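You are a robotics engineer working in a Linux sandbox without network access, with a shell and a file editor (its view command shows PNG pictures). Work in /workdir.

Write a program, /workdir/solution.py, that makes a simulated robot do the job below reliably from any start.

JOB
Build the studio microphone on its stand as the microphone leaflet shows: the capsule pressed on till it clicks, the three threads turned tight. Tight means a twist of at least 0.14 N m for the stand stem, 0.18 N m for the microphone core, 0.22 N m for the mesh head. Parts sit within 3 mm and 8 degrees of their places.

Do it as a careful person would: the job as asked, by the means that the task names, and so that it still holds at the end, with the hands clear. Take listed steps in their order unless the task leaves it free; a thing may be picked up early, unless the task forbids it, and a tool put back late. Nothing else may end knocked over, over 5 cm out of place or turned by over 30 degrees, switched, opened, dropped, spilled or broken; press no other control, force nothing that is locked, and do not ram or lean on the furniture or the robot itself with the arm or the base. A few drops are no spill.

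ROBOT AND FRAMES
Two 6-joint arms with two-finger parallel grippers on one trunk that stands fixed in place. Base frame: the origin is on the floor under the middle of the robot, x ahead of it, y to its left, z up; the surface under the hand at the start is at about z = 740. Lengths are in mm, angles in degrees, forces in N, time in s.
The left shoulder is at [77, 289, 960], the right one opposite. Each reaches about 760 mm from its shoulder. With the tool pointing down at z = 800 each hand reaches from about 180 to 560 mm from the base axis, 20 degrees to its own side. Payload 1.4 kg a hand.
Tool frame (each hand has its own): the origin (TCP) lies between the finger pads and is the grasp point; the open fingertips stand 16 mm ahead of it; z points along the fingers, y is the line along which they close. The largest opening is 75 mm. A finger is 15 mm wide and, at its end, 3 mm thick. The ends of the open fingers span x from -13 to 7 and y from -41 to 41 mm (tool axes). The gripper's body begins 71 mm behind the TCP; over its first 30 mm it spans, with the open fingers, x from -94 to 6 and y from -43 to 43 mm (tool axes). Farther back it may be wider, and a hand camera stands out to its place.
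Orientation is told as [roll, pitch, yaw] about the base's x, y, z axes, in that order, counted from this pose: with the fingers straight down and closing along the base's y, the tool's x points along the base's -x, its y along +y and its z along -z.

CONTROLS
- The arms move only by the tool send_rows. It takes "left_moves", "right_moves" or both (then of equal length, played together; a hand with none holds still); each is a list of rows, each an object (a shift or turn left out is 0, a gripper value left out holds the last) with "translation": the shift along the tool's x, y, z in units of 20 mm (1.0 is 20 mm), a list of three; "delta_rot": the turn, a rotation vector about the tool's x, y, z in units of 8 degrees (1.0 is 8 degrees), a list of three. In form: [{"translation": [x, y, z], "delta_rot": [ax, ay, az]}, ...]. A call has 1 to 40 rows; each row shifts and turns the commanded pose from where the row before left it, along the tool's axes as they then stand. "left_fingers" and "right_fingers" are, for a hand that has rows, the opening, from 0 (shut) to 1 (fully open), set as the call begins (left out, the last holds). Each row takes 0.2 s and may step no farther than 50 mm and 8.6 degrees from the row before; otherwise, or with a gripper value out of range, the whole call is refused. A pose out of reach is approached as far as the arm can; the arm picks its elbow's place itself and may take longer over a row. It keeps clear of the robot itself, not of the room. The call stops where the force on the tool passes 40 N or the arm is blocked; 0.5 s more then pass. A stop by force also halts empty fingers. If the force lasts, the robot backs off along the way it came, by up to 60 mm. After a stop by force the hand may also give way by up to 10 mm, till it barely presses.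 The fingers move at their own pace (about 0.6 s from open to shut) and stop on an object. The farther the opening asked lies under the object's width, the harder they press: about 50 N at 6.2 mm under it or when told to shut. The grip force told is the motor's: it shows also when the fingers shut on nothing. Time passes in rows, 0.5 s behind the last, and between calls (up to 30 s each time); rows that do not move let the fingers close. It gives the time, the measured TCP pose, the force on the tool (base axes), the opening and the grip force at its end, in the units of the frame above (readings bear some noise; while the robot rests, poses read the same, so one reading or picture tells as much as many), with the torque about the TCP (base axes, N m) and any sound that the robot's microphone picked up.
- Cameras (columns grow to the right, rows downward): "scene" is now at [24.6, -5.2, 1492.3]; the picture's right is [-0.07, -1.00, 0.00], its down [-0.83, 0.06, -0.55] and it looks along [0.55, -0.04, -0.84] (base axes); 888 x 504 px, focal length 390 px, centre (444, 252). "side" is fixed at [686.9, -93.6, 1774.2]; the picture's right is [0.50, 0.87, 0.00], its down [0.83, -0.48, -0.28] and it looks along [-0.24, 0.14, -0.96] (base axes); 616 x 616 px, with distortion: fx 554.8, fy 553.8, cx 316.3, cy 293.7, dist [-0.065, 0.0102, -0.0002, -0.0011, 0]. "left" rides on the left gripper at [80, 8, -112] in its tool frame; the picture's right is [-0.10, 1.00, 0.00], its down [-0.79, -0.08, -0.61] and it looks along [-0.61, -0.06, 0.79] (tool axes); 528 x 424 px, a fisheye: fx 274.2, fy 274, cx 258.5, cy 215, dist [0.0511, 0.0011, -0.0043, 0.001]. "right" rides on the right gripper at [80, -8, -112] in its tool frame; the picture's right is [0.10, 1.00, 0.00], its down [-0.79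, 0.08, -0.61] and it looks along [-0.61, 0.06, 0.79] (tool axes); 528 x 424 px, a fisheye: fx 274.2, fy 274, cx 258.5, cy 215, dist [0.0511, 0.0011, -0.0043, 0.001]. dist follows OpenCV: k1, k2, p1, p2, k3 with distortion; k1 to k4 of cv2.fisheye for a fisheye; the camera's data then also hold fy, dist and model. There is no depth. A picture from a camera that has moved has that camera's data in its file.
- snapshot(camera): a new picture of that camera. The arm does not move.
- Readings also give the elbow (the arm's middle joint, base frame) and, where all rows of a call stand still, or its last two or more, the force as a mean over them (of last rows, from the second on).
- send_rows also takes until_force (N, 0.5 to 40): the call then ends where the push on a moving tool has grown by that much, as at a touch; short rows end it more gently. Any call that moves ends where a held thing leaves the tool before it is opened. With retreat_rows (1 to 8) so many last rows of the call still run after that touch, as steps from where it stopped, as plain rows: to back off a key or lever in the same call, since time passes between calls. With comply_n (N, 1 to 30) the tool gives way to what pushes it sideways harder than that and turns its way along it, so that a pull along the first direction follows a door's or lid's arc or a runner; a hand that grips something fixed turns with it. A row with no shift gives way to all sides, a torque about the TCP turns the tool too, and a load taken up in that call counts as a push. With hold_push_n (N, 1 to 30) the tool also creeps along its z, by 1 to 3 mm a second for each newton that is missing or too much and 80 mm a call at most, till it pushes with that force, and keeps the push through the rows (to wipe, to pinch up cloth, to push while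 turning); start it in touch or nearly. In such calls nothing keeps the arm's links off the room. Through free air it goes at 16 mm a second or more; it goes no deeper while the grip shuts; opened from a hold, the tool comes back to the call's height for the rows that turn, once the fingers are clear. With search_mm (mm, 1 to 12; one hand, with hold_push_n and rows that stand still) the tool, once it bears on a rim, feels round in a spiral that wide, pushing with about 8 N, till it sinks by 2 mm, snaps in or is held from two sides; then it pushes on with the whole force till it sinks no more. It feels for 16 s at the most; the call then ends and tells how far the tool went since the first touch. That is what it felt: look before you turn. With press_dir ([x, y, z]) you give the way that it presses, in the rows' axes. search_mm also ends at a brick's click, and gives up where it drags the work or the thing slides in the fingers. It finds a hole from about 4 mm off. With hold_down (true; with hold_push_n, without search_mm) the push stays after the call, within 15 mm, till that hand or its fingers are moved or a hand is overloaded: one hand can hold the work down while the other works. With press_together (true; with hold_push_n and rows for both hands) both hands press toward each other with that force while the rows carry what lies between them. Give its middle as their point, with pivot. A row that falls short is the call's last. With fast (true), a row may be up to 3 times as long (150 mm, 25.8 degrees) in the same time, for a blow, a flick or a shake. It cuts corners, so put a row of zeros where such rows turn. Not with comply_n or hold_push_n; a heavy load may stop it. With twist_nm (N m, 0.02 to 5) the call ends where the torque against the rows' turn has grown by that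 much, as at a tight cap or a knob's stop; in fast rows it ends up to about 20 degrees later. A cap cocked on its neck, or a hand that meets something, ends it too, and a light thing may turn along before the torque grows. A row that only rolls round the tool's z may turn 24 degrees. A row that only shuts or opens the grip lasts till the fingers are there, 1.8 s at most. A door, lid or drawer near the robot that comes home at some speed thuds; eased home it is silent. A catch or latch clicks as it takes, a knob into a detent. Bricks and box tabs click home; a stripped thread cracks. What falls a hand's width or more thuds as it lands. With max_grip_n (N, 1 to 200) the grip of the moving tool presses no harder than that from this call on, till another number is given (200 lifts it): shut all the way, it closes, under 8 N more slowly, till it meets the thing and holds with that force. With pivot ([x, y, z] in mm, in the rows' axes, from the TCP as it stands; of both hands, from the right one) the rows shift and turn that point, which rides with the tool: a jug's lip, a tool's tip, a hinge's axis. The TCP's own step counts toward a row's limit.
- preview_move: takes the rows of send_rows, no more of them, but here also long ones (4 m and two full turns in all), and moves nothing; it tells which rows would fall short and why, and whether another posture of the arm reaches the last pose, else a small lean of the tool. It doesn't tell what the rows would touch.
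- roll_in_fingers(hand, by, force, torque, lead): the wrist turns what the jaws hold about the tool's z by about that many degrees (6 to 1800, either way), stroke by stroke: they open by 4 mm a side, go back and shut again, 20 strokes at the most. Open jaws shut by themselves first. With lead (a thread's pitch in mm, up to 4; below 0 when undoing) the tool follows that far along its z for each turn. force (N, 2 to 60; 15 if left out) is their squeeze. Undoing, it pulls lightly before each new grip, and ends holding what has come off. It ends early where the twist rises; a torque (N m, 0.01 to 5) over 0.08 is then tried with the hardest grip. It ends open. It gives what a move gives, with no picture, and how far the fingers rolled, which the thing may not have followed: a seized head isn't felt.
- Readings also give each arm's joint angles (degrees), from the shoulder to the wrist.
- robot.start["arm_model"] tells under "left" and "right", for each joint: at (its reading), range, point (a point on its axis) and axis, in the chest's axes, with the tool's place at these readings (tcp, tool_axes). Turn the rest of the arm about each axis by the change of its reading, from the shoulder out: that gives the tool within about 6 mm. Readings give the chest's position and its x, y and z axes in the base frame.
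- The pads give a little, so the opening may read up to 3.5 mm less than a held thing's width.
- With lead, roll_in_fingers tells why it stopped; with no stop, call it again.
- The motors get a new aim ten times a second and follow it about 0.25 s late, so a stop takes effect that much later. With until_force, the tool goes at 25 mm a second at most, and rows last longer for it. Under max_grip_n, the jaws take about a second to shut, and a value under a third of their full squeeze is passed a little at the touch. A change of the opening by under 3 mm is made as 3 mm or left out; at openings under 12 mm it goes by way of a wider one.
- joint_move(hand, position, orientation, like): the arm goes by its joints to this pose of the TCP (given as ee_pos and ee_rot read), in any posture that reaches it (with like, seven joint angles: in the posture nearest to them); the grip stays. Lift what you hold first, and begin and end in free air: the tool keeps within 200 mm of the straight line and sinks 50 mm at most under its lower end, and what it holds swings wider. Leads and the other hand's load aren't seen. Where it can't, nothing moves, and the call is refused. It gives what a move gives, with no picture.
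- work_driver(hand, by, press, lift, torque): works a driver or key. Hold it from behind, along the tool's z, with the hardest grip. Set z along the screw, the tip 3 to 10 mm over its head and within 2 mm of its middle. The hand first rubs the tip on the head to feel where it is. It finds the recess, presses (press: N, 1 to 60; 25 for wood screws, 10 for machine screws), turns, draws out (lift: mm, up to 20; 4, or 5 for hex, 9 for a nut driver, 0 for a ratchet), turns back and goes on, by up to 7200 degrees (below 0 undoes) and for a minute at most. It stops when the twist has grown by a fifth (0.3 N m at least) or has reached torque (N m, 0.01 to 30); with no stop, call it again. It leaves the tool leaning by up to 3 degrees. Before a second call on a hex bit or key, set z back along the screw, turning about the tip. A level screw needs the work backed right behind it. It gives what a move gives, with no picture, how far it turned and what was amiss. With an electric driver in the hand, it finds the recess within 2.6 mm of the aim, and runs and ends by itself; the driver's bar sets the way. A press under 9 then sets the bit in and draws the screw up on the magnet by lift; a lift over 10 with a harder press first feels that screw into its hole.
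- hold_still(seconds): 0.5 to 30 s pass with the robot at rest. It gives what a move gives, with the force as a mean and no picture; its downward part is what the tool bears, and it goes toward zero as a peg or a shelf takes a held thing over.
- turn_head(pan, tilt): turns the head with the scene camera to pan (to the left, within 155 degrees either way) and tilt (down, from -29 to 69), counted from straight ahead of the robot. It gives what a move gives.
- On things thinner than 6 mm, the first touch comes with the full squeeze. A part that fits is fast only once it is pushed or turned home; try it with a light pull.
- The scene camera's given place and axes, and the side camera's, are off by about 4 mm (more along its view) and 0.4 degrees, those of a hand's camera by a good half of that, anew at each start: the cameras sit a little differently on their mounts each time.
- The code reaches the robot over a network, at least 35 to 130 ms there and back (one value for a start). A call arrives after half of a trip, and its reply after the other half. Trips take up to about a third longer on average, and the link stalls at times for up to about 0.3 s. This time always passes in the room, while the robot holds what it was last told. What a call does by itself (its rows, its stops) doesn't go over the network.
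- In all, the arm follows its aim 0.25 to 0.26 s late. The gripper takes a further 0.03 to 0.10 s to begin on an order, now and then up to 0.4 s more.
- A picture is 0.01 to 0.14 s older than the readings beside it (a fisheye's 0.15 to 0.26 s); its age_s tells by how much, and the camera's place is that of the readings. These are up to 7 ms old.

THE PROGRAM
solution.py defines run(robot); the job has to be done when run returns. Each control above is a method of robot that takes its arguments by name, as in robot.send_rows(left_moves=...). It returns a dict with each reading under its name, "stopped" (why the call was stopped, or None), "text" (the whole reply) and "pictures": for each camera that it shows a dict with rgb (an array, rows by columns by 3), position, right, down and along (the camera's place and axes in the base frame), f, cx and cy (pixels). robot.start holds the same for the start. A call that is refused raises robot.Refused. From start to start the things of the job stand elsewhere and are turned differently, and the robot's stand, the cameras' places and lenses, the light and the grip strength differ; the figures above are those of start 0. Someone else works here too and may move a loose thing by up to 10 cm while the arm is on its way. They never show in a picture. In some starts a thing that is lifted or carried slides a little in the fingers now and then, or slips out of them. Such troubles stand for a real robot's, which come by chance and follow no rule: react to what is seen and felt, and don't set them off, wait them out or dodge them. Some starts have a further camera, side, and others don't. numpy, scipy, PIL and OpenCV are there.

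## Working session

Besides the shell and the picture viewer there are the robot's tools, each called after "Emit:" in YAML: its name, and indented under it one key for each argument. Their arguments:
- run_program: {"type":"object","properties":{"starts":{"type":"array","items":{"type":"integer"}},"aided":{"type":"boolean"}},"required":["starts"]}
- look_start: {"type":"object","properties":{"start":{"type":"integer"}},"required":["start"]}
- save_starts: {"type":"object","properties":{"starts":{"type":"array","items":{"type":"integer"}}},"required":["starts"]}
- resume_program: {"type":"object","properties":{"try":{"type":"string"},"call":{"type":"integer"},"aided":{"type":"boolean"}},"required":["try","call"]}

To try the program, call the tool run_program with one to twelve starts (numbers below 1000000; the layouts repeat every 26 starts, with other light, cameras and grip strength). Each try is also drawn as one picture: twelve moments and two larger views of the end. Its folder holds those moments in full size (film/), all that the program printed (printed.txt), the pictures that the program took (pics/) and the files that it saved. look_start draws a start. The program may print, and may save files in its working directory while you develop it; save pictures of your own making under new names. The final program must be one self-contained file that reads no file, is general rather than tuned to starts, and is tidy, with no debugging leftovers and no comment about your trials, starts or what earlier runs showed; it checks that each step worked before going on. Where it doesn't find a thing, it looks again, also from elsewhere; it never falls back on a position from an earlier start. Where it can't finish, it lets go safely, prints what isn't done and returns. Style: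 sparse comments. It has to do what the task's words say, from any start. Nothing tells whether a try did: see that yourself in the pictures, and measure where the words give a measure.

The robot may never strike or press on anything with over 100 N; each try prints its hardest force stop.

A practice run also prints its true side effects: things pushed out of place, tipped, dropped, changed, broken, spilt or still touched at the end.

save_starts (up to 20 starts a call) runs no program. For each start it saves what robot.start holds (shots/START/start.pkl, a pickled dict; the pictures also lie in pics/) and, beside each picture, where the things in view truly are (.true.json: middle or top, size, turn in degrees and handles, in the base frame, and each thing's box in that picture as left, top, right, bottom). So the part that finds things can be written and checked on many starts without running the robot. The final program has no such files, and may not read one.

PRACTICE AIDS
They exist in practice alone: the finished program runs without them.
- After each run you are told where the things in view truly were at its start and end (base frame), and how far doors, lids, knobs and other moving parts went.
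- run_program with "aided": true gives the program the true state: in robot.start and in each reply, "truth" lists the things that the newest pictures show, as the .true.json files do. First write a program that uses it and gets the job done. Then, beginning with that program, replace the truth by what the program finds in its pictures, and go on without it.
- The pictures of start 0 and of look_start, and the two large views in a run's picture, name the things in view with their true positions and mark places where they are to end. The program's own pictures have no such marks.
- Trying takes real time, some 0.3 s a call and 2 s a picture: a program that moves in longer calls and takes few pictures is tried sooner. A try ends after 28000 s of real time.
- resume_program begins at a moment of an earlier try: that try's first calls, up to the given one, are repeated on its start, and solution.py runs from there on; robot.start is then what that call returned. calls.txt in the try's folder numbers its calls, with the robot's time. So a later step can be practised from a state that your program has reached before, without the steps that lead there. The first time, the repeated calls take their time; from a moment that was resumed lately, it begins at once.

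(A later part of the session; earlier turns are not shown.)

```bash
cd /workdir; cat src/10_geometry.py src/20_camera.py
```

```text
"""Builds the studio microphone on its stand.

Lengths are in mm, angles in degrees, poses are 4x4 matrices in the base frame. Every round part
has its origin in the middle of its underside and z along its axis.
"""
import itertools
from collections import namedtuple
from copy import copy
from functools import cache, cached_property

import cv2
import numpy as np
from scipy.ndimage import gaussian_filter
from scipy.sparse.csgraph import dijkstra
from scipy.spatial.transform import Rotation

X, Y, Z = np.eye(3)
TOOL_DOWN = np.diag([-1.0, 1.0, -1.0])


class Trouble(Exception):
    """A step did not work out."""


# ---------------------------------------------------------------- geometry

def norm(v):
    return np.linalg.norm(v, axis=-1)


def unit(v):
    return v / (norm(v)[..., None] + 1e-12)


def dot(a, b):
    return (a * b).sum(-1)


def angle_between(a, b):
    return np.degrees(np.arccos(np.clip(dot(a, b), -1, 1)))


def turn(vector):
    """Rotation matrices for rotation vectors in degrees."""
    v = np.radians(vector)
    return Rotation.from_rotvec(v.reshape(-1, 3)).as_matrix().reshape(v.shape + (3,))


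def about(axis, angle):
    return turn(np.multiply.outer(angle, axis))


def turn_vector(R):
    return np.degrees(Rotation.from_matrix(R).as_rotvec())


def heading(angle):
    return about(Z, angle)[..., 0]


def bearing(v):
    return np.degrees(np.arctan2(v[..., 1], v[..., 0]))


def pose(R=np.eye(3), p=(0, 0, 0)):
    T = np.zeros(np.broadcast_shapes(np.shape(R)[:-2], np.shape(p)[:-1]) + (4, 4))
    T[..., :3, :3], T[..., :3, 3], T[..., 3, 3] = R, p, 1
    return T


def shift(p):
    return pose(p=p)


def rotate(R, v):
    return (R[..., :3, :3] @ np.asarray(v, float)[..., None])[..., 0]


def inverse(T):
    R = np.swapaxes(T[..., :3, :3], -1, -2)
    return pose(R, -rotate(R, T[..., :3, 3]))


def carry(T, points):
    """Points (n, 3) under the poses T (..., 4, 4)."""
    return np.asarray(points) @ np.swapaxes(T[..., :3, :3], -1, -2) + T[..., None, :3, 3]


def nudge(T, step):
    """Shift by step[:3] and turn by step[3:] about the pose's own origin, in the outer axes."""
    return pose(turn(step[..., 3:]) @ T[..., :3, :3], T[..., :3, 3] + step[..., :3])


def step_between(A, B):
    R = B[..., :3, :3] @ np.swapaxes(A[..., :3, :3], -1, -2)
    return np.concatenate([B[..., :3, 3] - A[..., :3, 3], turn_vector(R)], -1)


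def swing(point, axis, angle):
    """The motion that turns the world about a line."""
    return shift(point) @ pose(about(axis, angle)) @ shift(-np.asarray(point))


def axis_pose(origin, axis):
    """A pose with z along axis."""
    z = unit(np.asarray(axis, float))
    x = unit(np.cross(np.where(np.abs(z[..., 2:]) > 0.9, Y, Z), z))
    return pose(np.stack([x, np.cross(z, x), z], -1), origin)


def aim(yaw, pitch, roll=0.0):
    """Tool axes: fingers pitched from straight down toward the heading yaw, rolled about themselves."""
    return about(Z, yaw) @ about(Y, -np.asarray(pitch, float)) @ TOOL_DOWN @ about(Z, roll)


def straight(A, B, mm=10.0, degrees=4.0):
    """Poses from A (left out) to B along a line."""
    step = step_between(A, B)
    n = int(np.ceil(max(norm(step[:3]) / mm, norm(step[3:]) / degrees, 1e-6)))
    return nudge(A, np.outer(np.arange(1, n + 1) / n, step))


def grid(*values):
    return [g.ravel() for g in np.meshgrid(*values, indexing="ij")]


def joined(pieces):
    return tuple(map(np.concatenate, zip(*pieces)))


def robust_fit(residuals, x, steps, prior, sigma, weight=1.0, rounds=3):
    """Gauss-Newton with outliers weighed down; residuals takes a batch of parameter vectors."""
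    for _ in range(rounds):
        r = residuals(np.vstack([x, x + np.diag(steps)]))
        J, r = ((r[1:] - r[0]) / steps[:, None]).T, r[0]
        w = weight / (sigma * (1 + (r / (2 * sigma)) ** 2)) ** 2
        info = J.T @ (J * w[:, None]) + prior
        x = x - np.linalg.solve(info, J.T @ (w * r) + prior @ x)
    return x, info


# ---------------------------------------------------------------- kinematics

class Chain:
    """One arm. Its six joints are counted from the pose with the upper arm upright and the tool down."""

    UPPER, FORE, WRIST, TOOL = 264.0, np.array([245.0, 0, 60]), 73.95, np.array([44.0, 0, 166.3])
    LIMITS = np.array([[-140, 140], [-88, 118], [-88, 85], [-178, -2], [-88, 88], [-118, 118]], float)

    def __init__(self, start, side):
        points = np.array(start["arm_model"][side]["point"]) + start["chest position"]
        self.root = np.r_[points[0, :2], points[1, 2]]
        self.neck = norm(points[1] - self.root)

    def links(self, q):
        """Shoulder, elbow, fourth joint, wrist centre, and the tool's pose."""
        base = about(Z, q[..., 0])
        upper, fore, wrist = (base @ about(Y, q[..., 1:k].sum(-1)) for k in (2, 3, 4))
        shoulder = self.root + self.neck * base[..., 0]
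        elbow = shoulder + self.UPPER * upper[..., 2]
        fourth = elbow + fore @ self.FORE
        centre = fourth - self.WRIST * wrist[..., 2]
        R = wrist @ about(X, q[..., 4]) @ about(Z, q[..., 5]) @ TOOL_DOWN
        return shoulder, elbow, fourth, centre, pose(R, centre + R @ self.TOOL)

    def tool(self, q):
        return self.links(q)[4]

    def motor(self, q):
        """The far end of the motor that stands out from the wrist centre."""
        return self.links(q)[3] + rotate(about(Z, q[..., 0]) @ about(Y, q[..., 1:4].sum(-1)), [72, 0, 3])

    def joints(self, T):
        """Joint angles for the poses T; not a number where the arm is too short."""
        R = T[..., :3, :3]
        w = T[..., :3, 3] - R @ self.TOOL - self.root
        yaw = bearing(w)
        M = about(Z, -yaw) @ R @ TOOL_DOWN
        pitch = np.arctan2(M[..., 0, 2], M[..., 2, 2])
        r = norm(w[..., :2]) - self.neck + self.WRIST * np.sin(pitch)
        h = w[..., 2] + self.WRIST * np.cos(pitch)
        d, a, b = np.hypot(r, h), self.UPPER, norm(self.FORE)
        with np.errstate(invalid="ignore"):
            upper = np.arctan2(r, h) - np.arccos((a * a + d * d - b * b) / (2 * a * d))
            bend = np.pi / 2 - np.arccos((a * a + b * b - d * d) / (2 * a * b))
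        fore = bend + np.arctan2(self.FORE[2], self.FORE[0])
        return np.degrees(np.stack([np.radians(yaw), upper, fore, pitch - upper - fore,
                                    -np.arcsin(np.clip(M[..., 1, 2], -1, 1)),
                                    np.arctan2(M[..., 1, 0], M[..., 1, 1])], -1))

    def room(self, q):
        """Degrees left to the nearest joint limit or to the stretched elbow."""
        room = np.minimum(q - self.LIMITS[:, 0], self.LIMITS[:, 1] - q).min(-1)
        return np.nan_to_num(np.minimum(room, (q[..., 2] + 68) / 2), nan=-90)

    def jacobian(self, q):
        """Tool motion (mm, degrees) per degree of each joint."""
        return step_between(self.tool(q), self.tool(q + 0.01 * np.eye(6))).T / 0.01

    def gravity(self, q):
        """Rough torques (N m) of the arm's weight on its joints."""
        shoulder, elbow, fourth, centre, T = self.links(q)
        hand = T[..., :3, 3] + rotate(T, [-30, 0, -110])
        out = heading(q[..., 0])
        side = np.cross(Z, out)
        on_fourth = 9 * (hand - fourth)
        on_elbow = 9 * (hand - elbow) + 10 * (fourth - elbow)
        on_shoulder = on_elbow + 30 * (elbow - shoulder)
        roll = -9 * dot(hand - centre, side) * np.cos(np.radians(q[..., 1:4].sum(-1)))
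        return np.stack([dot(on_shoulder, out), dot(on_elbow, out), dot(on_fourth, out), roll], -1) / 1000


# ---------------------------------------------------------------- cameras

def sample(image, uv):
    flat = np.asarray(uv, np.float32).reshape(-1, 2)
    n = len(flat)
    rows = np.resize(flat, (max(1, -(-n // 1024)) * 1024, 2)).reshape(-1, 1024, 2)
    out = cv2.remap(image, rows, None, cv2.INTER_LINEAR, borderMode=cv2.BORDER_REPLICATE)
    return out.reshape((-1,) + image.shape[2:])[:n].reshape(uv.shape[:-1] + image.shape[2:])


class View:
    """A picture with its lens and the pose T of its camera (x right, y down, z along)."""

    def __init__(self, picture):
        self.rgb = picture["rgb"].astype(np.float32)
        axes = np.array([picture["right"], picture["down"], picture["along"]]).T
        self.T = pose(Rotation.from_matrix(axes).as_matrix(), picture["position"])
        self.focal = np.array([picture["f"], picture.get("fy", picture["f"])])
        self.centre = np.array([picture["cx"], picture["cy"]]) - 0.5
        self.fisheye = list(picture["dist"]) if picture.get("model") == "fisheye" else None
        self.log = np.log(cv2.GaussianBlur(self.rgb, (0, 0), 0.8) + 6)
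        self.green = self.log[..., 1] - self.log[..., 0]
        self.bright = self.log.mean(-1)
        self.covered = np.zeros(self.green.shape, np.uint8)
        self.range, self.screens, self.white = 520 if self.fisheye else 1300, [], None

    @cached_property
    def edges(self):
        """How sharply an edge stands out at each pixel, as a vector at twice the angle of its slope."""
        image = cv2.GaussianBlur(np.log(self.rgb + 25), (0, 0), 0.9)
        gy, gx = np.gradient(image - 0.65 * image.mean(-1, keepdims=True), axis=(0, 1))
        xx, yy, xy = dot(gx, gx), dot(gy, gy), dot(gx, gy)
        around = cv2.GaussianBlur(xx + yy, (0, 0), 3.5) + 2.5 * np.median(xx + yy)
        return np.dstack([xx - yy, 2 * xy]) / (around + 0.3 * (xx + yy))[..., None]

    @property
    def eye(self):
        return self.T[:3, 3]

    def _stretch(self, angle):
        k, a = self.fisheye, angle * angle
        return 1 + a * (k[0] + a * (k[1] + a * (k[2] + a * k[3])))

    def lens(self, q):
        """Pixels of points given in the camera's axes."""
        if self.fisheye is None:
            return q[..., :2] / np.maximum(q[..., 2:], 1e-3) * self.focal + self.centre
        r = np.hypot(q[..., 0], q[..., 1]) + 1e-9
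        angle = np.arctan2(r, q[..., 2])
        return q[..., :2] * (angle * self._stretch(angle) / r)[..., None] * self.focal + self.centre

    def pixels(self, points):
        return self.lens((points - self.eye) @ self.T[:3, :3])

    def rays(self, uv):
        xy = (uv - self.centre) / self.focal
        angle = r = norm(xy) + 1e-9
        if self.fisheye is None:
            angle = np.arctan(r)
        else:
            for _ in range(6):
                angle = r / self._stretch(angle)
        return np.concatenate([xy * (np.sin(angle) / r)[..., None], np.cos(angle)[..., None]], -1) @ self.T[:3, :3].T

    def ground(self, uv, z):
        d = self.rays(uv)
        return self.eye + d * ((z - self.eye[2]) / np.minimum(d[..., 2], -1e-3))[..., None]

    def pixel_grid(self):
        h, w = self.green.shape
        return np.stack(np.meshgrid(np.arange(w, dtype=float), np.arange(h, dtype=float)), -1)

    def inside(self, uv, border=5):
        h, w = self.green.shape
        ok = (uv >= border).all(-1) & (uv[..., 0] < w - border) & (uv[..., 1] < h - border)
        ok &= sample(self.covered, uv) == 0
        return ok if self.fisheye is None else ok & (norm(uv - self.centre) < 305)

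    def shade(self, mask, points, grow):
        """Marks in mask what a convex thing with these points covers."""
        points = points[dot(unit(points - self.eye), self.T[:3, 2]) > 0.2]
        if len(points) > 2:
            hull = cv2.convexHull(np.round(self.pixels(points)).astype(np.int32))
            cv2.fillConvexPoly(mask, hull, 255)
            cv2.polylines(mask, [hull], True, 255, 2 * grow + 1)

    def across(self, points, tangents, outward):
        """Pixels of edge points, with the picture's directions along and across each edge."""
        uv = self.pixels(points)
        along = unit(self.pixels(points + 0.1 * tangents) - uv)
        normal = along[:, ::-1] * [1, -1]
        return uv, along, normal * np.where(dot(normal, self.pixels(points + 0.1 * outward) - uv) < 0, -1, 1)[:, None]

    @staticmethod
    def profiles(image, uv, along, normal, offsets):
        line = uv[:, None] + offsets[:, None] * normal[:, None]
        return sum(sample(image, line + k * along[:, None]) for k in (-1.5, 0, 1.5)) / 3

    def find_steps(self, image, floor, points, tangents, outward, reach):
        """Where image falls outward by most, from above floor, near each edge point."""
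        uv, along, normal = self.across(points, tangents, outward)
        offsets = np.arange(-reach - 2, reach + 2.1, 0.5)
        level = self.profiles(image, uv, along, normal, offsets)
        fall = (level[:, :-8] - level[:, 8:]) * (level[:, :-8] > floor)
        uv = uv + offsets[4:-4][fall.argmax(1), None] * normal
        colour = self.profiles(self.rgb, uv, along, normal, np.arange(-3, 3.1, 0.25))
        first, last = colour[:, :3].mean(1)[:, None], colour[:, -3:].mean(1)[:, None]
        share = dot(colour - first, last - first) / (dot(last - first, last - first) + 1e-6)
        uv = uv + normal * np.clip(0.25 * (0.5 - np.clip(share, -0.2, 1.2))[:, 3:-3].sum(1), -2, 2)[:, None]
        return uv, normal, (fall.max(1) > 0.1) & self.inside(uv)

    def locate(self, outline, image, floor, covariance):
        """Refines the camera's pose on known edges, and with eight unknowns also the place of the loose ones.

        Gives the step, its covariance, which edge points were matched and which are loose.
        """
        start, prior, step = self.T, np.linalg.inv(covariance), np.zeros(len(covariance))

        def project(points, loose, steps):
            slide = steps[..., 6:] @ np.eye(3)[:len(step) - 6]
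            points = points + loose[:, None] * slide[..., None, :]
            return self.lens(carry(inverse(nudge(start, steps[..., :6])), points))

        points, _, _, loose = outline()
        seen = self.inside(self.pixels(points))
        if seen.sum() < 12:
            return step, covariance, np.zeros(len(points), bool), loose
        moved = project(points[seen], loose[seen], np.linalg.cholesky(covariance).T)
        doubt = np.percentile(np.sqrt(((moved - self.pixels(points[seen])) ** 2).sum((0, 2))), 70)
        for reach in [r for r in (32, 22, 14) if r < 3 * doubt] + [8, 5, 3, 3]:
            points, tangents, outward, loose = outline()
            slid = points + np.outer(loose, step[6:] @ np.eye(3)[:len(step) - 6])
            uv, normal, ok = self.find_steps(image, floor, slid, tangents, outward, reach)

            def misses(steps):
                return dot(project(points, loose, steps) - uv, normal)

            step, info = robust_fit(misses, step, np.full(len(step), 0.01), prior, max(0.3, reach / 5 - 0.3), 0.3 * ok)
            self.T = nudge(start, step[:6])
        return step, np.linalg.inv(info), ok & (np.abs(misses(step)) < 0.8), loose


# ---------------------------------------------------------------- the work board

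TABLE_Z, BOARD_Z = 740.0, 752.0
BOARD_HALF = np.array([135.0, 310.0])
# In the board's frame: the middle of the stand's base and of the shield's holder.
STAND, HOLDER = np.array([10.0, 0, 0]), np.array([70.0, -240, 0])
STAND_RADIUS, STAND_HEIGHT = 72.0, 14.0


def relief(xy):
    """The nearest step in the ground, at the board's rim or the stand's: how far beyond it these spots of the
    board's frame are, the way down it, and the levels above and below."""
    rim, out = np.abs(xy) - BOARD_HALF, xy - STAND[:2]
    stand = np.abs(norm(out) - STAND_RADIUS) < np.abs(rim.max(-1))
    way = np.where(stand[..., None], unit(out), np.eye(2)[rim.argmax(-1)] * np.sign(xy))
    return (np.where(stand, norm(out) - STAND_RADIUS, rim.max(-1)), way @ [X, Y], stand * STAND_HEIGHT,
            ~stand * (TABLE_Z - BOARD_Z))


def level(xy):
    on_board = (np.abs(xy[..., 0]) < BOARD_HALF[0]) & (np.abs(xy[..., 1]) < BOARD_HALF[1])
    on_stand = (xy[..., 0] - STAND[0]) ** 2 + (xy[..., 1] - STAND[1]) ** 2 < STAND_RADIUS ** 2
    return on_stand * STAND_HEIGHT + ~on_board * (TABLE_Z - BOARD_Z)


def polyline(corners, spacing):
    """Points along a chain of corners, and the piece of line that each stands for."""
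    pieces = []
    for a, b in zip(corners, corners[1:]):
        n = max(1, round(norm(b - a) / spacing))
        pieces.append((a + np.outer((np.arange(n) + 0.5) / n, b - a), np.tile((b - a) / n, (n, 1))))
    return joined(pieces)


def rectangle(half, spacing):
    signs = np.array([[1, 1, 0], [-1, 1, 0], [-1, -1, 0], [1, -1, 0], [1, 1, 0]])
    points, tangents = polyline(signs * np.r_[half, 0], spacing)
    return points, tangents, np.cross(tangents, Z)


def green_outline(board, base, eye):
    """The edges of the board's green top: its rim and, where its place is known, the stand base's outline."""
    points, tangents, outward = rectangle(BOARD_HALF, 8)
    edges = [(carry(board, points), rotate(board, tangents), rotate(board, outward), np.zeros(len(points), bool))]
    if base is not None:
        out = heading(np.arange(0, 360, 4.0))
        facing = dot(out, eye - base - 72 * out)
        for side, (r, z, fillet) in ((facing > 15, (67.5, 5.3, 5.3)), (facing < -15, (68.5, 10, 4.4))):
            n = out[side]
            centres = base + r * n + z * Z
            bulge = unit((eye - centres)[:, 2:] * n - dot(eye - centres, n)[:, None] * Z)
            edges.append((centres + fillet * bulge, np.cross(Z, n), -bulge, np.ones(len(n), bool)))
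    return joined(edges)


def board_colour(view, board):
    """The board's log colour in this picture, or None where too little of it shows."""
    x, y = grid(np.arange(-125, 126, 8.0), np.arange(-300, 301, 8.0))
    uv = view.pixels(carry(board, np.c_[x, y, 0 * x]))
    colours = sample(view.log, uv[view.inside(uv)])
    green = colours[:, 1] - colours[:, 0]
    if len(green) < 30 or np.percentile(green, 90) < 0.1:
        return None
    colours = colours[green > np.percentile(green, 90) - 0.08]
    return np.median(colours - colours.mean(1)[:, None], 0) + np.percentile(colours.mean(1), 65)


def locate_on_board(view, board, base, covariance):
    colour = board_colour(view, board)
    floor = np.inf if colour is None else colour[1] - colour[0] - 0.16
    return view.locate(lambda: green_outline(board, base, view.eye), view.green, floor, covariance)


def find_board(view):
    """The pose of the middle of the board's top in the head camera's picture, or None."""
    place = view.ground(view.pixel_grid(), BOARD_Z)
    near = (np.abs(place[..., 0] - 500) < 350) & (np.abs(place[..., 1]) < 650)
    green = cv2.medianBlur(view.green, 5)
    mask = near & (green > np.percentile(green[near], 95) - 0.13)
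    count, labels, stats, _ = cv2.connectedComponentsWithStats(
        cv2.morphologyEx(mask.astype(np.uint8), cv2.MORPH_OPEN, np.ones((3, 3))))
    if count < 2:
        return None
    top = place[labels == 1 + stats[1:, cv2.CC_STAT_AREA].argmax()]
    middle, size, yaw = cv2.minAreaRect(top[:, :2].astype(np.float32))
    if np.abs(np.sort(size) - 2 * BOARD_HALF).max() > 45:
        return None
    yaw = (yaw + (90 if size[0] > size[1] else 0) + 90) % 180 - 90
    board = pose(about(Z, yaw), [*middle, BOARD_Z])
    told = view.T
    if locate_on_board(view, board, None, np.diag([8, 8, 5, 0.4, 0.4, 1.0]) ** 2)[2].sum() < 90:
        return None
    seen = told @ inverse(view.T) @ board
    flat = pose(about(Z, bearing(seen[:3, 0])), [*seen[:2, 3], BOARD_Z])
    view.T = flat @ inverse(board) @ view.T
    return flat
```

```bash
cd /workdir; cat src/30_parts.py src/35_room.py
```

```text
# ---------------------------------------------------------------- parts

# A cylinder (half: radius, half height) or a box (three half sizes), and the room to leave round it.
Solid = namedtuple("Solid", "T half pad")
# A stretch of wall to grip, with the turn about the part's axis that sets it square to the pads.
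Band = namedtuple("Band", "radius low high spin", defaults=[0])

# Means and spreads of red over green, blue over green, brightness (logs, against the board) and graininess.
LOOKS = {
    "hole": [(0.32, -0.10, -1.2, 0.7), (0.07, 0.12, 0.7, 0.7)],
    "black": [(0.29, -0.02, -1.2, 0.8), (0.08, 0.11, 0.4, 0.55)],
    "metal": [(0.29, -0.06, -0.27, 0.7), (0.08, 0.08, 0.35, 0.65)],
    "mesh": [(0.29, -0.02, -0.27, 1.15), (0.06, 0.06, 0.33, 0.5)],
    "works": [(0.28, -0.06, -0.6, 0.9), (0.14, 0.2, 0.6, 0.7)],
    "red": [(1.42, -0.05, -0.6, 0.4), (0.25, 0.08, 0.42, 0.6)],
    "blue": [(-0.11, 0.46, -0.6, 0.6), (0.16, 0.15, 0.38, 0.7)],
    "beige": [(0.31, -0.10, 0.03, 0.05), (0.04, 0.05, 0.36, 0.4)],
    "gold": [(0.26, -0.75, -0.7, 0.6), (0.13, 0.45, 0.5, 0.6)],
    "white": [(0.28, 0.0, 0.6, 0.3), (0.04, 0.06, 0.35, 0.7)]}


def box(T, low, high, pad=0):
    low, high = np.array(low, float), np.array(high, float)
    return Solid(T @ shift((low + high) / 2), (high - low) / 2, pad)


def corners(solid):
    if len(solid.half) == 3:
        return carry(solid.T, np.c_[tuple(grid(*[np.linspace(-h, h, 2 + int(h / 12)) for h in solid.half]))])
    rim = solid.half[0] * heading(np.arange(0, 360, 24.0))
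    heights = np.linspace(-1, 1, 2 + int(solid.half[1] / 12)) * solid.half[1]
    return carry(solid.T, np.vstack([rim + z * Z for z in heights]))


class Round:
    """A turned shape. Its profile runs from the middle of the underside to that of the top, as (r, z, look)."""

    def __init__(self, *profile, T=pose()):
        points = np.array([(0, 0)] + [corner[:2] for corner in profile], float)
        self.T, self.sides = T, [(a, b, corner[2]) for a, b, corner in zip(points, points[1:], profile)]
        walls = [(a[0], a[1], b[1]) for a, b, _ in self.sides if a[0] == b[0]]
        runs = [list(run) for _, run in itertools.groupby(walls, lambda wall: wall[0])]
        self.bands = [Band(run[0][0], run[0][1], run[-1][2]) for run in runs]
        self.solids = [Solid(T @ shift([0, 0, (low + high) / 2]), (r, (high - low) / 2), 0) for r, low, high, _ in self.bands]

    def surface(self, spacing):
        """Points on the surface, their normals scaled by area, and their looks."""
        rings = []
        for a, b, look in self.sides:
            rows = max(1, round(norm(b - a) / spacing))
            for k in range(rows if look else 0):
                (r, z), (dr, dz) = a + (b - a) * (k + 0.5) / rows, (b - a) / rows
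                n = max(4, round(2 * np.pi * r / spacing))
                out = heading((np.arange(n) + k / 2) * 360 / n)
                rings.append((carry(self.T, r * out + z * Z), rotate(self.T, dz * out - dr * Z) * 2 * np.pi * r / n,
                              np.full(n, list(LOOKS).index(look))))
        return joined(rings)

    def outline(self, eye, spacing):
        """Points on the edges that face the eye, and the piece of edge that each stands for."""
        eye, edges = carry(inverse(self.T), [eye])[0], []
        for (a, b, _), (_, c, _) in zip(self.sides, self.sides[1:]):
            n = max(8, round(2 * np.pi * b[0] / spacing))
            out = heading(np.arange(n) * 360 / n)
            points = b[0] * out + b[1] * Z
            seen = np.any([dot(dz * out - dr * Z, eye - points) > 0 for dr, dz in (b - a, c - b)], 0)
            edges.append((points[seen], np.cross(Z, out[seen]) * 2 * np.pi * b[0] / n))
        for r, low, high, _ in self.bands:
            for sign in (1, -1) if norm(eye[:2]) > r else ():
                out = r * heading(bearing(eye) + sign * np.degrees(np.arccos(r / norm(eye[:2]))))
                edges.append(polyline([out + low * Z, out + high * Z], spacing))
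        points, pieces = joined(edges)
        return carry(self.T, points), rotate(self.T, pieces)


class Block:
    """A box, with the same methods as a turned shape."""

    def __init__(self, low, high, look):
        self.ends, self.look = np.array([low, high], float), list(LOOKS).index(look)
        self.solids = [box(pose(), low, high)]

    def surface(self, spacing):
        size, faces = self.ends[1] - self.ends[0], []
        for axis, end in itertools.product(range(3), (0, 1)):
            shares = [[end] if k == axis else (np.arange(n) + 0.5) / n for k, n in enumerate(np.ceil(size / spacing))]
            points = self.ends[0] + np.c_[tuple(grid(*shares))] * size
            normal = (2 * end - 1) * np.eye(3)[axis] * size.prod() / size[axis] / len(points)
            faces.append((points, np.tile(normal, (len(points), 1)), np.full(len(points), self.look)))
        return joined(faces)

    def outline(self, eye, spacing):
        facing, edges = np.array([eye < self.ends[0], eye > self.ends[1]]), []
        for axis, i, j in itertools.product(range(3), (0, 1), (0, 1)):
            if facing[i, axis - 1] or facing[j, axis - 2]:
                ends = self.ends.copy()
                ends[:, axis - 1], ends[:, axis - 2] = self.ends[i, axis - 1], self.ends[j, axis - 2]
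                edges.append(polyline(ends, spacing))
        return joined(edges)


class Part:
    """A part of the job; pose is where it is believed to lie, None while that is unknown or it is held.

    seat is its place on the stand's base. It has to be lined up at entry and passes what stands there at over;
    it comes to rest at play, from where it is screwed or pressed down. All three are heights over the seat.
    """

    def __init__(self, name, shapes, seat=(0, 0, 0), entry=0, over=0, play=0, squeeze=30, bands=None, either_way=False,
                 spins=np.arange(0, 360, 10.0)):
        self.name, self.shapes, self.seat = name, shapes, shift(seat)
        self.entry, self.over, self.play = entry, max(entry, over), play
        self.squeeze, self.either_way, self.spins = squeeze, either_way, spins
        self.bands = bands or [band for band in shapes[0].bands if band.radius > 10]
        self.points = np.vstack([corners(solid) for solid in self.solids(pose())])
        self.radius, self.height = norm(self.points[:, :2]).max(), self.points[:, 2].max()
        self.size = np.hypot(self.radius, self.height / 2)
        self.hull = np.vstack([self.points, joined([shape.surface(4) for shape in shapes])[0]])
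        self.skin = joined([shape.surface(np.sqrt(self.radius * min(self.height, 50)) / 5) for shape in shapes])
        self.pose, self.doubt, self.held, self.fitted = None, 0, False, False

    def outline(self, eye, spacing):
        return joined([shape.outline(eye, spacing) for shape in self.shapes])

    def solids(self, T=None, pad=0):
        T = self.pose if T is None else T
        return [Solid(T @ solid.T, solid.half, pad) for shape in self.shapes for solid in shape.solids]

    def middle(self, T=None):
        T = self.pose if T is None else T
        return T[..., :3, 3] + T[..., :3, 2] * self.height / 2

    def around(self, middle, axis):
        return axis_pose(middle - unit(axis) * self.height / 2, axis)

    def lowest(self, T):
        """Height of the lowest point under the poses T."""
        lows = []
        for place, half, _ in self.solids(T):
            up = np.abs(place[..., 2, :3])
            up = up if len(half) == 3 else np.stack([norm(up[..., :2]), up[..., 2]], -1)
            lows.append(place[..., 2, 3] - up @ half)
        return np.min(lows, 0)

    def rest(self, T, board):
        """The poses T (n, 4, 4), raised or lowered till the part touches the ground."""
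        local = inverse(board) @ T
        beyond, _, above, below = relief(self.middle(local)[:, :2])
        lift = np.where(beyond < 0, above, below) - self.lowest(local)
        edge = np.abs(beyond) < self.size
        points = carry(local[edge], self.hull)
        lift[edge] = (level(points) - points[..., 2]).max(1)
        return shift(np.outer(lift, Z)) @ T


def make_parts():
    """The stand's base, then the other parts in the leaflet's order."""
    return [
        Part("stand base", [Round((72, 0, "black"), (72, 14, "black"), (19, 14, "black"), (12, 22, "black"),
                                  (4.6, 22, "black"), (4.6, 33, "metal"), (0, 33, "metal")),
                            Block([-63, -13, 14], [-45, 13, 30], "metal")]),
        Part("stand stem", [Round((5, 0, "hole"), (12, 0, "metal"), (12, 42, "metal"), (4.5, 42, "metal"),
                                  (4.5, 62, "metal"), (0, 62, "metal"))], (0, 0, 22), entry=11, play=5),
        Part("rubber damper", [Round((4.8, 0, None), (16.8, 0, "red"), (16.8, 10, "red"), (4.8, 10, "red"), (0, 10, None))],
             (0, 0, 64), entry=20, squeeze=12, either_way=True),
        Part("microphone core", [Round((5.5, 0, "hole"), (21.8, 0, "black"), (21.8, 18, "black"), (17.5, 18, "black"),
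                                       (17.5, 68, "works"), (17.5, 82, "metal"), (2.7, 82, "metal"), (2.7, 91, "gold"),
                                       (0, 91, "gold"))], (0, 0, 74.5), entry=9.5, play=4),
        Part("sleeve", [Round((18.2, 0, "hole"), (22, 0, "beige"), (22, 48, "beige"), (18.2, 48, "beige"), (0, 48, "hole"))],
             (0, 0, 92.5), entry=64, over=73, squeeze=20, either_way=True),
        Part("trim ring", [Round((18.4, 0, None), (22.8, 0, "blue"), (22.8, 9, "blue"), (18.4, 9, "blue"), (0, 9, None))],
             (0, 0, 140.5), entry=16, over=25, squeeze=20, either_way=True),
        Part("capsule", [Round((2.7, 0, "hole"), (12.5, 0, "gold"), (12.5, 19.7, "gold"), (9.8, 20, "gold"), (0, 20, "white"))],
             (0, 0, 157), entry=8.5, play=1.5),
        Part("mesh head", [Round((18.5, 0, "hole"), (22.5, 0, "metal"), (22.5, 11.7, "metal"), (22.5, 45, "mesh"),
                                 (20.2, 46, "metal"), (0, 46, "mesh"))], (0, 0, 149), entry=7.5, over=28, play=5, squeeze=25),
        Part("pop shield", [Block([-2, -5, 0], [2, 5, 18], "metal"), Block([-3.5, -6, 18], [3.5, 6, 127], "black"),
                            Round((36.3, 0, "black"), (36.3, 8, "black"), (0, 8, "black"), T=pose(about(Y, 90), [-4, 0, 162.7]))],
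             (-54, 0, 14), entry=16, bands=[Band(6, 45, 120), Band(3.5, 45, 120, 90)], spins=np.array([0.0, 180]))]


# ---------------------------------------------------------------- keeping clear

# Through a finger: z, the pad's back edge in x (its front edge is at PAD_FRONT), the thickness.
FINGER = np.array([[14.7, -8, 3.2], [7, -13.5, 4.2], [-1.5, -22, 5.5], [-14, -31, 8.3], [-26, -40, 13.3],
                   [-43, -65, 20], [-60, -90, 26]])
PAD_FRONT = 7.0


def hand_balls(opening):
    """The hand as balls (x, y, z, radius) in the tool's frame."""
    balls = []
    for z, back, thickness in FINGER:
        r = thickness / 2
        count = 2 + int((PAD_FRONT - back - thickness) / max(8, 1.4 * r))
        balls += [(x, sign * (opening / 2 + r), z, r)
                  for x in np.linspace(back + r, PAD_FRONT - r, count) for sign in (1, -1)]
    balls += [(x, y, -87, 17) for x in (-80, -56, -32, -8) for y in (-30, 0, 30)]
    balls += [(-44, 0, -125, 42), (-44, 0, -166, 45), (15, 0, -125, 12), (40, 0, -124, 12), (62, 0, -122, 14),
              (85, 0, -119, 26)]
    return np.array(balls, float)


def hand_pieces(opening):
    """Corner points of the two fingers and the body, in the tool's frame."""
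    finger = np.array([(x, opening / 2 + y, z) for z, back, thickness in FINGER
                       for x in (back, PAD_FRONT) for y in (0, thickness)])
    body = np.c_[tuple(grid(np.linspace(-94, 8, 4), np.linspace(-50, 50, 5), np.array([-56.0, -100, -160])))]
    return finger, finger * [1, -1, 1], body


def gaps(points, solid):
    """Signed distances of points from a solid."""
    q = np.abs((points - solid.T[:3, 3]) @ solid.T[:3, :3])
    if len(solid.half) == 2:
        q = np.stack([np.hypot(q[..., 0], q[..., 1]), q[..., 2]], -1)
    q = q - solid.half
    return norm(np.maximum(q, 0)) + np.minimum(q.max(-1), 0) - solid.pad


def clearance(centres, radii, solids, enough=40.0):
    """The least gap of each set of balls (n, m, 3) to the solids, up to enough."""
    least = np.full(len(centres), enough)
    middle = (centres.max(1) + centres.min(1)) / 2
    size = (norm(centres - middle[:, None]) + radii).max(1)
    for solid in solids:
        near = gaps(middle, solid) - size < least
        if near.any():
            least[near] = np.minimum(least[near], (gaps(centres[near], solid) - radii).min(1))
    return least


def rod(a, b, radius, pad=0):
    return Solid(axis_pose((a + b) / 2, b - a), (radius, norm(b - a) / 2), pad)


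def floors(board):
    return [box(board, [-900, -1500, -300], [900, 1500, TABLE_Z - BOARD_Z]), box(board, [*-BOARD_HALF, -50], [*BOARD_HALF, 0])]


def fixtures(board):
    """The board's peg, the shield's holder and the robot's own stand."""
    return [box(board, [-65, 135, -5], [-55, 145, 8], 2), box(board, HOLDER - [9, 13, 5], HOLDER + [9, 13, 16], 2),
            box(pose(), [-400, -470, 0], [185, 470, 895], 10)]


def keep_out(board):
    """The space that other people's things take up round the work place."""
    return [box(board, [340, -1500, -50], [900, 1500, 280], 5), box(board, [-125, -1500, -50], [125, -335, 32], 3),
            box(board, [125, -1500, -50], [900, -335, 65], 3), box(board, [-900, 640, -50], [900, 1500, 150], 5)]
```

```bash
cd /workdir; cat src/37_sight.py
```

```text
# ---------------------------------------------------------------- finding parts

# Where parts may lie, in the board's frame.
AREA_LOW, AREA_HIGH = np.array([-190.0, -340]), np.array([300.0, 600])
PLAIN_EDGE = 0.25
# Scores from which a find counts at all, and from which it needs no second view.
FAINT, CLEAR = 45, 130
Find = namedtuple("Find", "part pose score edges colour seen")


def hidden(points, eye, solids):
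    """Which points the solids hide from the eye."""
    steps = np.r_[1, 2.5, 5, 8, np.arange(12, 60, 6), np.arange(60, 300, 8)]
    rays = points[:, None] + np.minimum(steps, norm(eye - points)[:, None])[..., None] * unit(eye - points)[:, None]
    return clearance(rays, np.zeros(len(steps)), [solid._replace(pad=0) for solid in solids], 0.0) < -0.3


def colours_of(view):
    """Each pixel's colour in the terms of LOOKS."""
    log = view.log - view.white
    raw = np.log(view.rgb.mean(-1) + 14)
    grain = cv2.medianBlur(cv2.GaussianBlur(np.abs(raw - cv2.medianBlur(raw, 5)), (0, 0), 1.2), 3)
    return np.dstack([log[..., 0] - log[..., 1], log[..., 2] - log[..., 1], log.mean(-1),
                      np.log(grain + 0.02) - np.log(np.median(grain) + 0.02)])


def weigh_looks(view, board, solids):
    """Notes in the view, for each pixel and look, how much likelier its colour is with that look than on the ground."""
    colours, uv = colours_of(view), view.pixel_grid()
    width, count = np.array([0.035, 0.05, 0.2, 0.4]), np.array([64, 48, 18, 7])
    cells = np.clip((colours - [-0.5, -1.5, -2.2, -0.6]) / width, 0, count - 1).astype(int)
    cells = np.ravel_multi_index(tuple(np.moveaxis(cells, -1, 0)), count)
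    top, low, high = (carry(inverse(board), view.ground(uv, z))[..., :2] for z in (BOARD_Z, TABLE_Z, BOARD_Z + STAND_HEIGHT))
    far = norm(low - carry(inverse(board), [view.eye])[0, :2]) ** 2 + (view.eye[2] - TABLE_Z) ** 2
    blur = 1 + norm(view.eye - board[:3, 3]) / view.focal[0]
    stand = np.minimum(norm(top - STAND[:2]), norm(high - STAND[:2])) < STAND_RADIUS + blur
    green = (np.abs(top) < BOARD_HALF - blur).all(-1)
    rim = ~green & ((np.abs(top) < BOARD_HALF + blur).all(-1) | (np.abs(low) < BOARD_HALF + blur).all(-1))
    table = ~green & ~rim & ((low > AREA_LOW) & (low < AREA_HIGH)).all(-1)
    known = view.covered.copy()
    for solid in solids:
        if len(solid.half) == 3 or solid.half[0] < STAND_RADIUS:
            view.shade(known, corners(solid), 1)
    free, ground = view.inside(uv, 1) & (known == 0), np.zeros(cells.shape)
    for zone, reach in ((green & ~stand, ~table), (table, ~green), (rim, 0.4 * rim), (stand, 4.0 * stand)):
        tally = np.bincount(cells[zone & free], far[zone & free], count.prod()) / (far[zone & free].sum() + 1)
        density = gaussian_filter(tally.reshape(count), 0.7, truncate=3).ravel() / width.prod()
        ground = np.maximum(ground, reach * density[cells])
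    own = np.stack([(0.375 / np.array(spread) / (1 + ((colours - mean) / spread) ** 2 / 4) ** 2.5).prod(-1)
                    for mean, spread in LOOKS.values()], -1)
    odds = np.log(0.12 + 0.88 * own / (0.2 * ground + 0.1 * own.max(-1) + 0.003)[..., None])
    view.odds = np.float32(odds * (free & (green | rim | table))[..., None])


def edge_match(edges, uv, along):
    """How well the picture's edges run along these directions at the pixels uv."""
    x, y = np.moveaxis(unit(along), -1, 0)
    found = sample(edges, uv)
    return found[..., 0] * (y * y - x * x) - found[..., 1] * 2 * x * y


def colour_match(view, uv, looks):
    columns, rows = np.moveaxis(np.clip(uv + 0.5, 0, np.array(view.green.shape[::-1]) - 1).astype(int), -1, 0)
    return view.odds[rows, columns, looks]


def colour_weight(view, point):
    """What a square mm of colour counts against a mm of edge; edges blur first with distance."""
    return 0.005 + 0.022 * norm(point - view.eye) / view.focal[0]


def showing(part, eye, spacing):
    """Outline points, their pieces and lengths, then skin points, their looks and areas, that show to the eye."""
    points, pieces = part.outline(eye, spacing)
    free = ~hidden(points, eye, part.solids(pose()))
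    skin, normals, looks = part.skin
    areas = dot(normals, unit(eye - skin))
    bare = (areas > 0) & ~hidden(skin, eye, part.solids(pose()))
    return ((points[free], pieces[free], norm(np.cross(pieces, unit(eye - points)))[free]),
            (skin[bare], looks[bare], areas[bare]))


class Likeness:
    """How well poses of a part near T suit a view."""

    def __init__(self, view, part, T, solids, focus=None):
        self.view, self.balance = view, colour_weight(view, part.middle(T))
        spacing = max(1.5, 2.5 * norm(part.middle(T) - view.eye) / view.focal[0], part.radius / 10)
        outline, skin = showing(part, carry(inverse(T), [view.eye])[0], spacing)
        whole = outline[2].sum()
        (self.points, pieces, self.lengths), (self.skin, self.looks, self.areas) = (
            [values[view.inside(view.pixels(world), 3) & ~hidden(world, view.eye, solids)] for values in group]
            for group in (outline, skin) for world in [carry(T, group[0])])
        self.seen, world = self.lengths.sum() / whole, carry(T, self.points)
        self.along = view.pixels(world + 0.1 * rotate(T, pieces)) - view.pixels(world)
        if focus is not None:
            self.lengths = self.lengths / (1 + (norm(world - focus) / 40) ** 2)

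    def edges(self, poses):
        return edge_match(self.view.edges, self.view.pixels(carry(poses, self.points)), self.along) @ self.lengths

    def colour(self, poses):
        return colour_match(self.view, self.view.pixels(carry(poses, self.skin)), self.looks) @ self.areas

    def __call__(self, poses):
        return self.edges(poses) - PLAIN_EDGE * self.lengths.sum() + self.balance * self.colour(poses)


def climb(score_near, place, spread, rounds=9, count=120):
    """Finds the best pose by drawing ever closer samples. place turns parameters into poses."""
    draw = np.random.default_rng(0)
    x, shape = np.zeros(len(spread)), np.diag(np.square(spread, dtype=float))
    for k in range(rounds):
        if k % 3 == 0:
            score = score_near(place(x[None])[0])
        trials = np.vstack([x, draw.multivariate_normal(x, shape, count)])
        best = trials[np.argsort(-score(place(trials), trials))[:count // 8]]
        weights = np.linspace(1, 0.1, len(best)) ** 2
        shape = 0.25 * shape + 0.75 * np.einsum("n,ni,nj->ij", weights, best - x, best - x) / weights.sum()
        x = weights @ best / weights.sum()
    return place(x[None])[0]


def judge(views, part, T, solids):
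    terms = [Likeness(view, part, T, solids) for view in views]
    score, edges, colour, length, area = np.sum(
        [[term(T), term.edges(T), term.colour(T), term.lengths.sum(), term.areas.sum()] for term in terms], 0)
    return Find(part, T, score, edges / (length + 1), colour / (area + 1), max(term.seen for term in terms))


def fit_resting(views, part, T, board, solids, reach, rounds=9, count=96):
    """The part's resting pose near T that suits the views best."""
    def score_near(T):
        terms = [Likeness(view, part, T, solids) for view in views]
        return lambda poses, _: sum(term(poses) for term in terms)

    middle, axis = part.middle(T), T[:3, 2]
    leaning = abs(relief(carry(inverse(board), middle[None])[0, :2])[0]) < part.size
    upright = abs(axis[2]) > 0.6
    if upright and not leaning:
        axis, turns = Z * np.sign(axis[2]), [0, 0]
    elif upright:
        turns = [2.5 * reach, 2.5 * reach]
    else:
        turns = [2 * reach, 2.5 * reach if leaning else 1.5]
    pivots = np.array([X, Y] if upright else [Z, unit(np.cross(Z, axis))])

    def place(x):
        return part.rest(part.around(middle + x[:, :2] @ [X, Y], rotate(turn(x[:, 2:] @ pivots), axis)), board)

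    return judge(views, part, climb(score_near, place, [reach, reach] + turns, rounds, count), solids)


@cache
def sketches(part):
    """Evenly spread samples of what shows of a round part, and their weight, for each 10 degrees off its axis."""
    def thin(group, count):
        sums = np.cumsum(group[2])
        keep = np.searchsorted(sums, (np.arange(count) + 0.5) / count * sums[-1])
        return group[0][keep] - part.height / 2 * Z, group[1][keep], sums[-1] / count

    views = [showing(part, 300 * about(Y, angle)[:, 2] + part.height / 2 * Z, 1.5) for angle in np.arange(0.1, 181, 10)]
    columns = map(np.array, zip(*[thin(outline, 40) + thin(skin, 16) for outline, skin in views]))
    return [np.float32(values) if values.dtype == float else values for values in columns]


def rough_scores(view, edges, part, middles, axes):
    """A quick likeness for many places of a round part's middle, each with its axis."""
    sight, uv = view.eye - middles, view.pixels(middles)
    aside = unit(np.cross(axes, sight) + 1e-6)
    frames = np.stack([np.cross(aside, axes), aside, axes], 1)
    spans = np.float32(np.dstack([view.pixels(middles[:, None] + frames) - uv[:, None],
                                  frames @ (sight / dot(sight, sight)[:, None])[..., None]]))
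    rows = np.round(angle_between(axes, unit(sight)) / 10).astype(int)
    points, pieces, length, skin, looks, area = (values[rows] for values in sketches(part))
    points, skin = (np.float32(uv[:, None]) + q[..., :2] / (1 - q[..., 2:]) for q in (points @ spans, skin @ spans))
    lines, colours = edge_match(edges, points, pieces @ spans[..., :2]), colour_match(view, skin, looks)
    return (1.6 * lines - PLAIN_EDGE).sum(1) * length + colour_weight(view, middles) * colours.sum(1) * area


def likely_spots(view, part, board, solids, within):
    """The spots (x, y in the board's frame) where the view shows most of the part's colours and most edges."""
    spots = np.c_[tuple(grid(*[np.arange(a, b, 4) for a, b in zip(AREA_LOW, AREA_HIGH)]))]
    centres = carry(board, np.c_[spots, level(spots) + min(part.radius, part.height / 2)])
    near = norm(centres - part.middle()) < within if within else norm(centres - view.eye) < view.range
    at = np.flatnonzero(near & view.inside(view.pixels(centres)))
    at = at[clearance(centres[at, None], np.zeros(1), solids) > 2]
    own = view.odds[..., np.unique(part.skin[2])].max(-1) + 2 * np.minimum(norm(view.edges), 1)
    out = np.vstack([np.zeros(3), heading(np.arange(0, 360, 45.0)) * 0.8 * part.radius])
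    merit = sample(cv2.GaussianBlur(own, (0, 0), 1.5), view.pixels(centres[at, None] + out)).mean(1)
    return spots[at[np.argsort(-merit)[:1500]]]


def ways_to_lie(part, spots):
    """Middles and axes, in the board's frame, of the part at these spots: level, or tipped over the board's edge."""
    ways = heading(np.arange(0, 180 if part.either_way else 360, 10.0 if part.height > 70 else 15.0))
    axes = np.vstack([Z, -Z, ways if part.height > part.radius else ways[:0]])
    spots, axes = np.repeat(spots, len(axes), 0), np.tile(axes, (len(spots), 1))
    beyond, out, above, below = relief(spots)
    extent = np.where(axes[:, 2] == 0, np.abs(dot(axes, out)) * part.height / 2, part.radius)
    tips = (beyond > -4) & (beyond < extent)
    angle = np.degrees(np.arcsin((above - below) / np.maximum(beyond + extent, 18)))
    axes = np.vstack([axes, rotate(turn(np.cross(Z, out[tips]) * angle[tips, None]), axes[tips])])
    floor = np.r_[np.where(beyond < 0, above, below), below[tips]]
    return np.c_[np.vstack([spots, spots[tips]]), floor - part.lowest(part.around(np.zeros(3), axes))], axes


def propose(view, part, board, solids, within):
    """Rough poses at which the view suits the part."""
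    spots, found = likely_spots(view, part, board, solids, within), []
    if not len(spots):
        return found
    middles, axes = ways_to_lie(part, spots)
    middles, axes = carry(board, middles), axes @ board[:3, :3].T
    edges = cv2.GaussianBlur(view.edges, (0, 0), 1.3 * view.focal[0] / np.percentile(norm(middles - view.eye), 20))
    scores = np.concatenate([rough_scores(view, edges, part, middles[k:k + 4000], axes[k:k + 4000])
                             for k in range(0, len(axes), 4000)])
    while len(found) < (10 if part.height > part.radius else 4) and scores.max() > 0:
        middle, axis = middles[scores.argmax()], axes[scores.argmax()]
        near = norm(middles - middle) < part.size / 2 + 4
        scores[near] *= np.where(axes[near] @ axis > 0.85, 0, 0.85)
        along = part.around(middle + np.outer(np.arange(-16, 17, 2), unit(view.eye - middle)), axis)
        found.append(along[np.abs(part.rest(along, board) - along)[:, 2, 3].argmin()])
    return found


def clashes(part, T, solids):
    inner = part.middle(T) + 0.75 * (carry(T, part.hull) - part.middle(T))
    return clearance(inner[None], np.zeros(1), [solid._replace(pad=0) for solid in solids])[0] < -1


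def candidates(view, part, board, solids, within=None):
    """The few poses of the part that suit the view best: anywhere, or within this distance of its believed place."""
    def fit(starts, *effort):
        finds = [fit_resting([view], part, T, board, solids, *effort) for T in starts]
        return sorted((find for find in finds if not clashes(part, find.pose, solids)), key=lambda find: -find.score)

    starts = propose(view, part, board, solids, within) + [part.pose] * bool(within)
    starts = [find.pose for find in fit(starts, 2.5, 3, 96)[:5]]
    if starts and not part.either_way:
        body = max(part.bands, key=lambda band: band.high - band.low)
        starts.append(starts[0] @ swing((body.low + body.high) / 2 * Z, X, 180))
    return fit(starts, 1.3, 6, 64)


def blanked(view, solids):
    """A copy of the view in which these solids give no evidence."""
    view, taken = copy(view), np.zeros_like(view.covered)
    for solid in solids:
        view.shade(taken, corners(solid), 2)
    view.odds, view.edges = (np.where(taken[..., None], 0, values) for values in (view.odds, view.edges))
    return view


def search(view, parts, board, solids):
    """Where the parts show in the view. Each place goes to the part that explains it best."""
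    pending, chosen = {part: candidates(view, part, board, solids) for part in parts}, []
    while any(pending.values()):
        best = max((finds[0] for finds in pending.values() if finds), key=lambda find: find.score)
        part = best.part
        if best.score < FAINT:
            break
        if judge([view], part, best.pose, solids).score < 0.75 * best.score or clashes(part, best.pose, solids):
            pending[part] = candidates(view, part, board, solids)
        else:
            chosen.append(pending.pop(part)[0])
            view, solids = blanked(view, part.solids(best.pose)), solids + part.solids(best.pose)
    return chosen


class Layout:
    """What is known of the board and the things on it, and the pictures taken since anything was moved."""

    def __init__(self, board):
        self.board, self.views = board, []
        self.base, *self.parts = make_parts()
        self.shield = self.parts[-1]
        self.base.pose, self.base.fitted, self.base.doubt = board @ shift(STAND), True, 1.5
        self.shield.pose, self.shield.doubt = board @ shift(HOLDER), 5

    def loose(self):
        return [part for part in self.parts[:-1] if not part.fitted and not part.held]

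    def solids(self, *without):
        """The fixtures and all parts but the given ones."""
        parts = [part for part in [self.base] + self.parts if part.pose is not None and part not in without]
        return fixtures(self.board) + [solid for part in parts for solid in part.solids(pad=part.doubt)]

    def note(self, view):
        weigh_looks(view, self.board, self.solids(*self.loose()) + view.screens)
        self.views = self.views[:1] + self.views[1:][-7:] + [view]

    def survey(self, view):
        """Places all loose parts by one picture from the head."""
        self.views = []
        self.note(view)
        for find in search(view, self.loose(), self.board, self.solids(*self.loose()) + view.screens):
            find.part.pose, find.part.doubt = find.pose if find.score > CLEAR else None, 4

    def showing(self, part, T, count):
        """The nearest views that show the part at T."""
        views = [view for view in self.views if norm(part.middle(T) - view.eye) < view.range
                 and Likeness(view, part, T, self.solids(part)).seen > 0.5]
        return views[:1] + sorted(views[1:], key=lambda view: norm(part.middle(T) - view.eye))[:count - 1]

    def refit(self, part, T, reach):
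        views = self.showing(part, T, 4)
        return fit_resting(views, part, T, self.board, self.solids(part), reach, 6, 64) if views else Find(part, T, 0, 0, 0, 0)

    def seek(self, part, shunned):
        """Places the part where the views agree on it best, away from the shunned solids."""
        others = [solid for other in self.loose() if other is not part and other.pose is not None for solid in other.solids()]
        views, solids = self.views, self.solids(part) + shunned
        self.views = [blanked(view, others) for view in views]
        finds = [self.refit(part, find.pose, 2) for view in self.views
                 for find in candidates(view, part, self.board, solids + view.screens)[:3]]
        self.views, best = views, max(finds, key=lambda find: find.score, default=None)
        part.pose, part.doubt = best.pose if best and best.score > FAINT else None, 4

    def confirm(self, part, view):
        """Refines the part's pose and its neighbours' by a close view. False where the part isn't there."""
        self.note(view)
        solids = self.solids(part) + view.screens
        finds = candidates(view, part, self.board, solids, 25)
        if not finds:
            return False
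        best = max((self.refit(part, T, 1.3) for T in [part.pose] + [find.pose for find in finds[:3]]),
                   key=lambda find: find.score)
        here = fit_resting([view], part, best.pose, self.board, solids, 0.8, 3, 64)
        if here.score < 0.5 * finds[0].score:
            best = here = finds[0]
        self.last = here, best
        if here.edges < 0.45 or here.colour < -1.1:
            return False
        part.pose, part.doubt = best.pose, 0
        for other in self.loose():
            if other is not part and other.pose is not None and norm(other.middle() - part.middle()) < 150:
                find = self.refit(other, other.pose, 2)
                other.pose, other.doubt = find.pose, 1 if find.edges > 0.5 else 4
        return True
```

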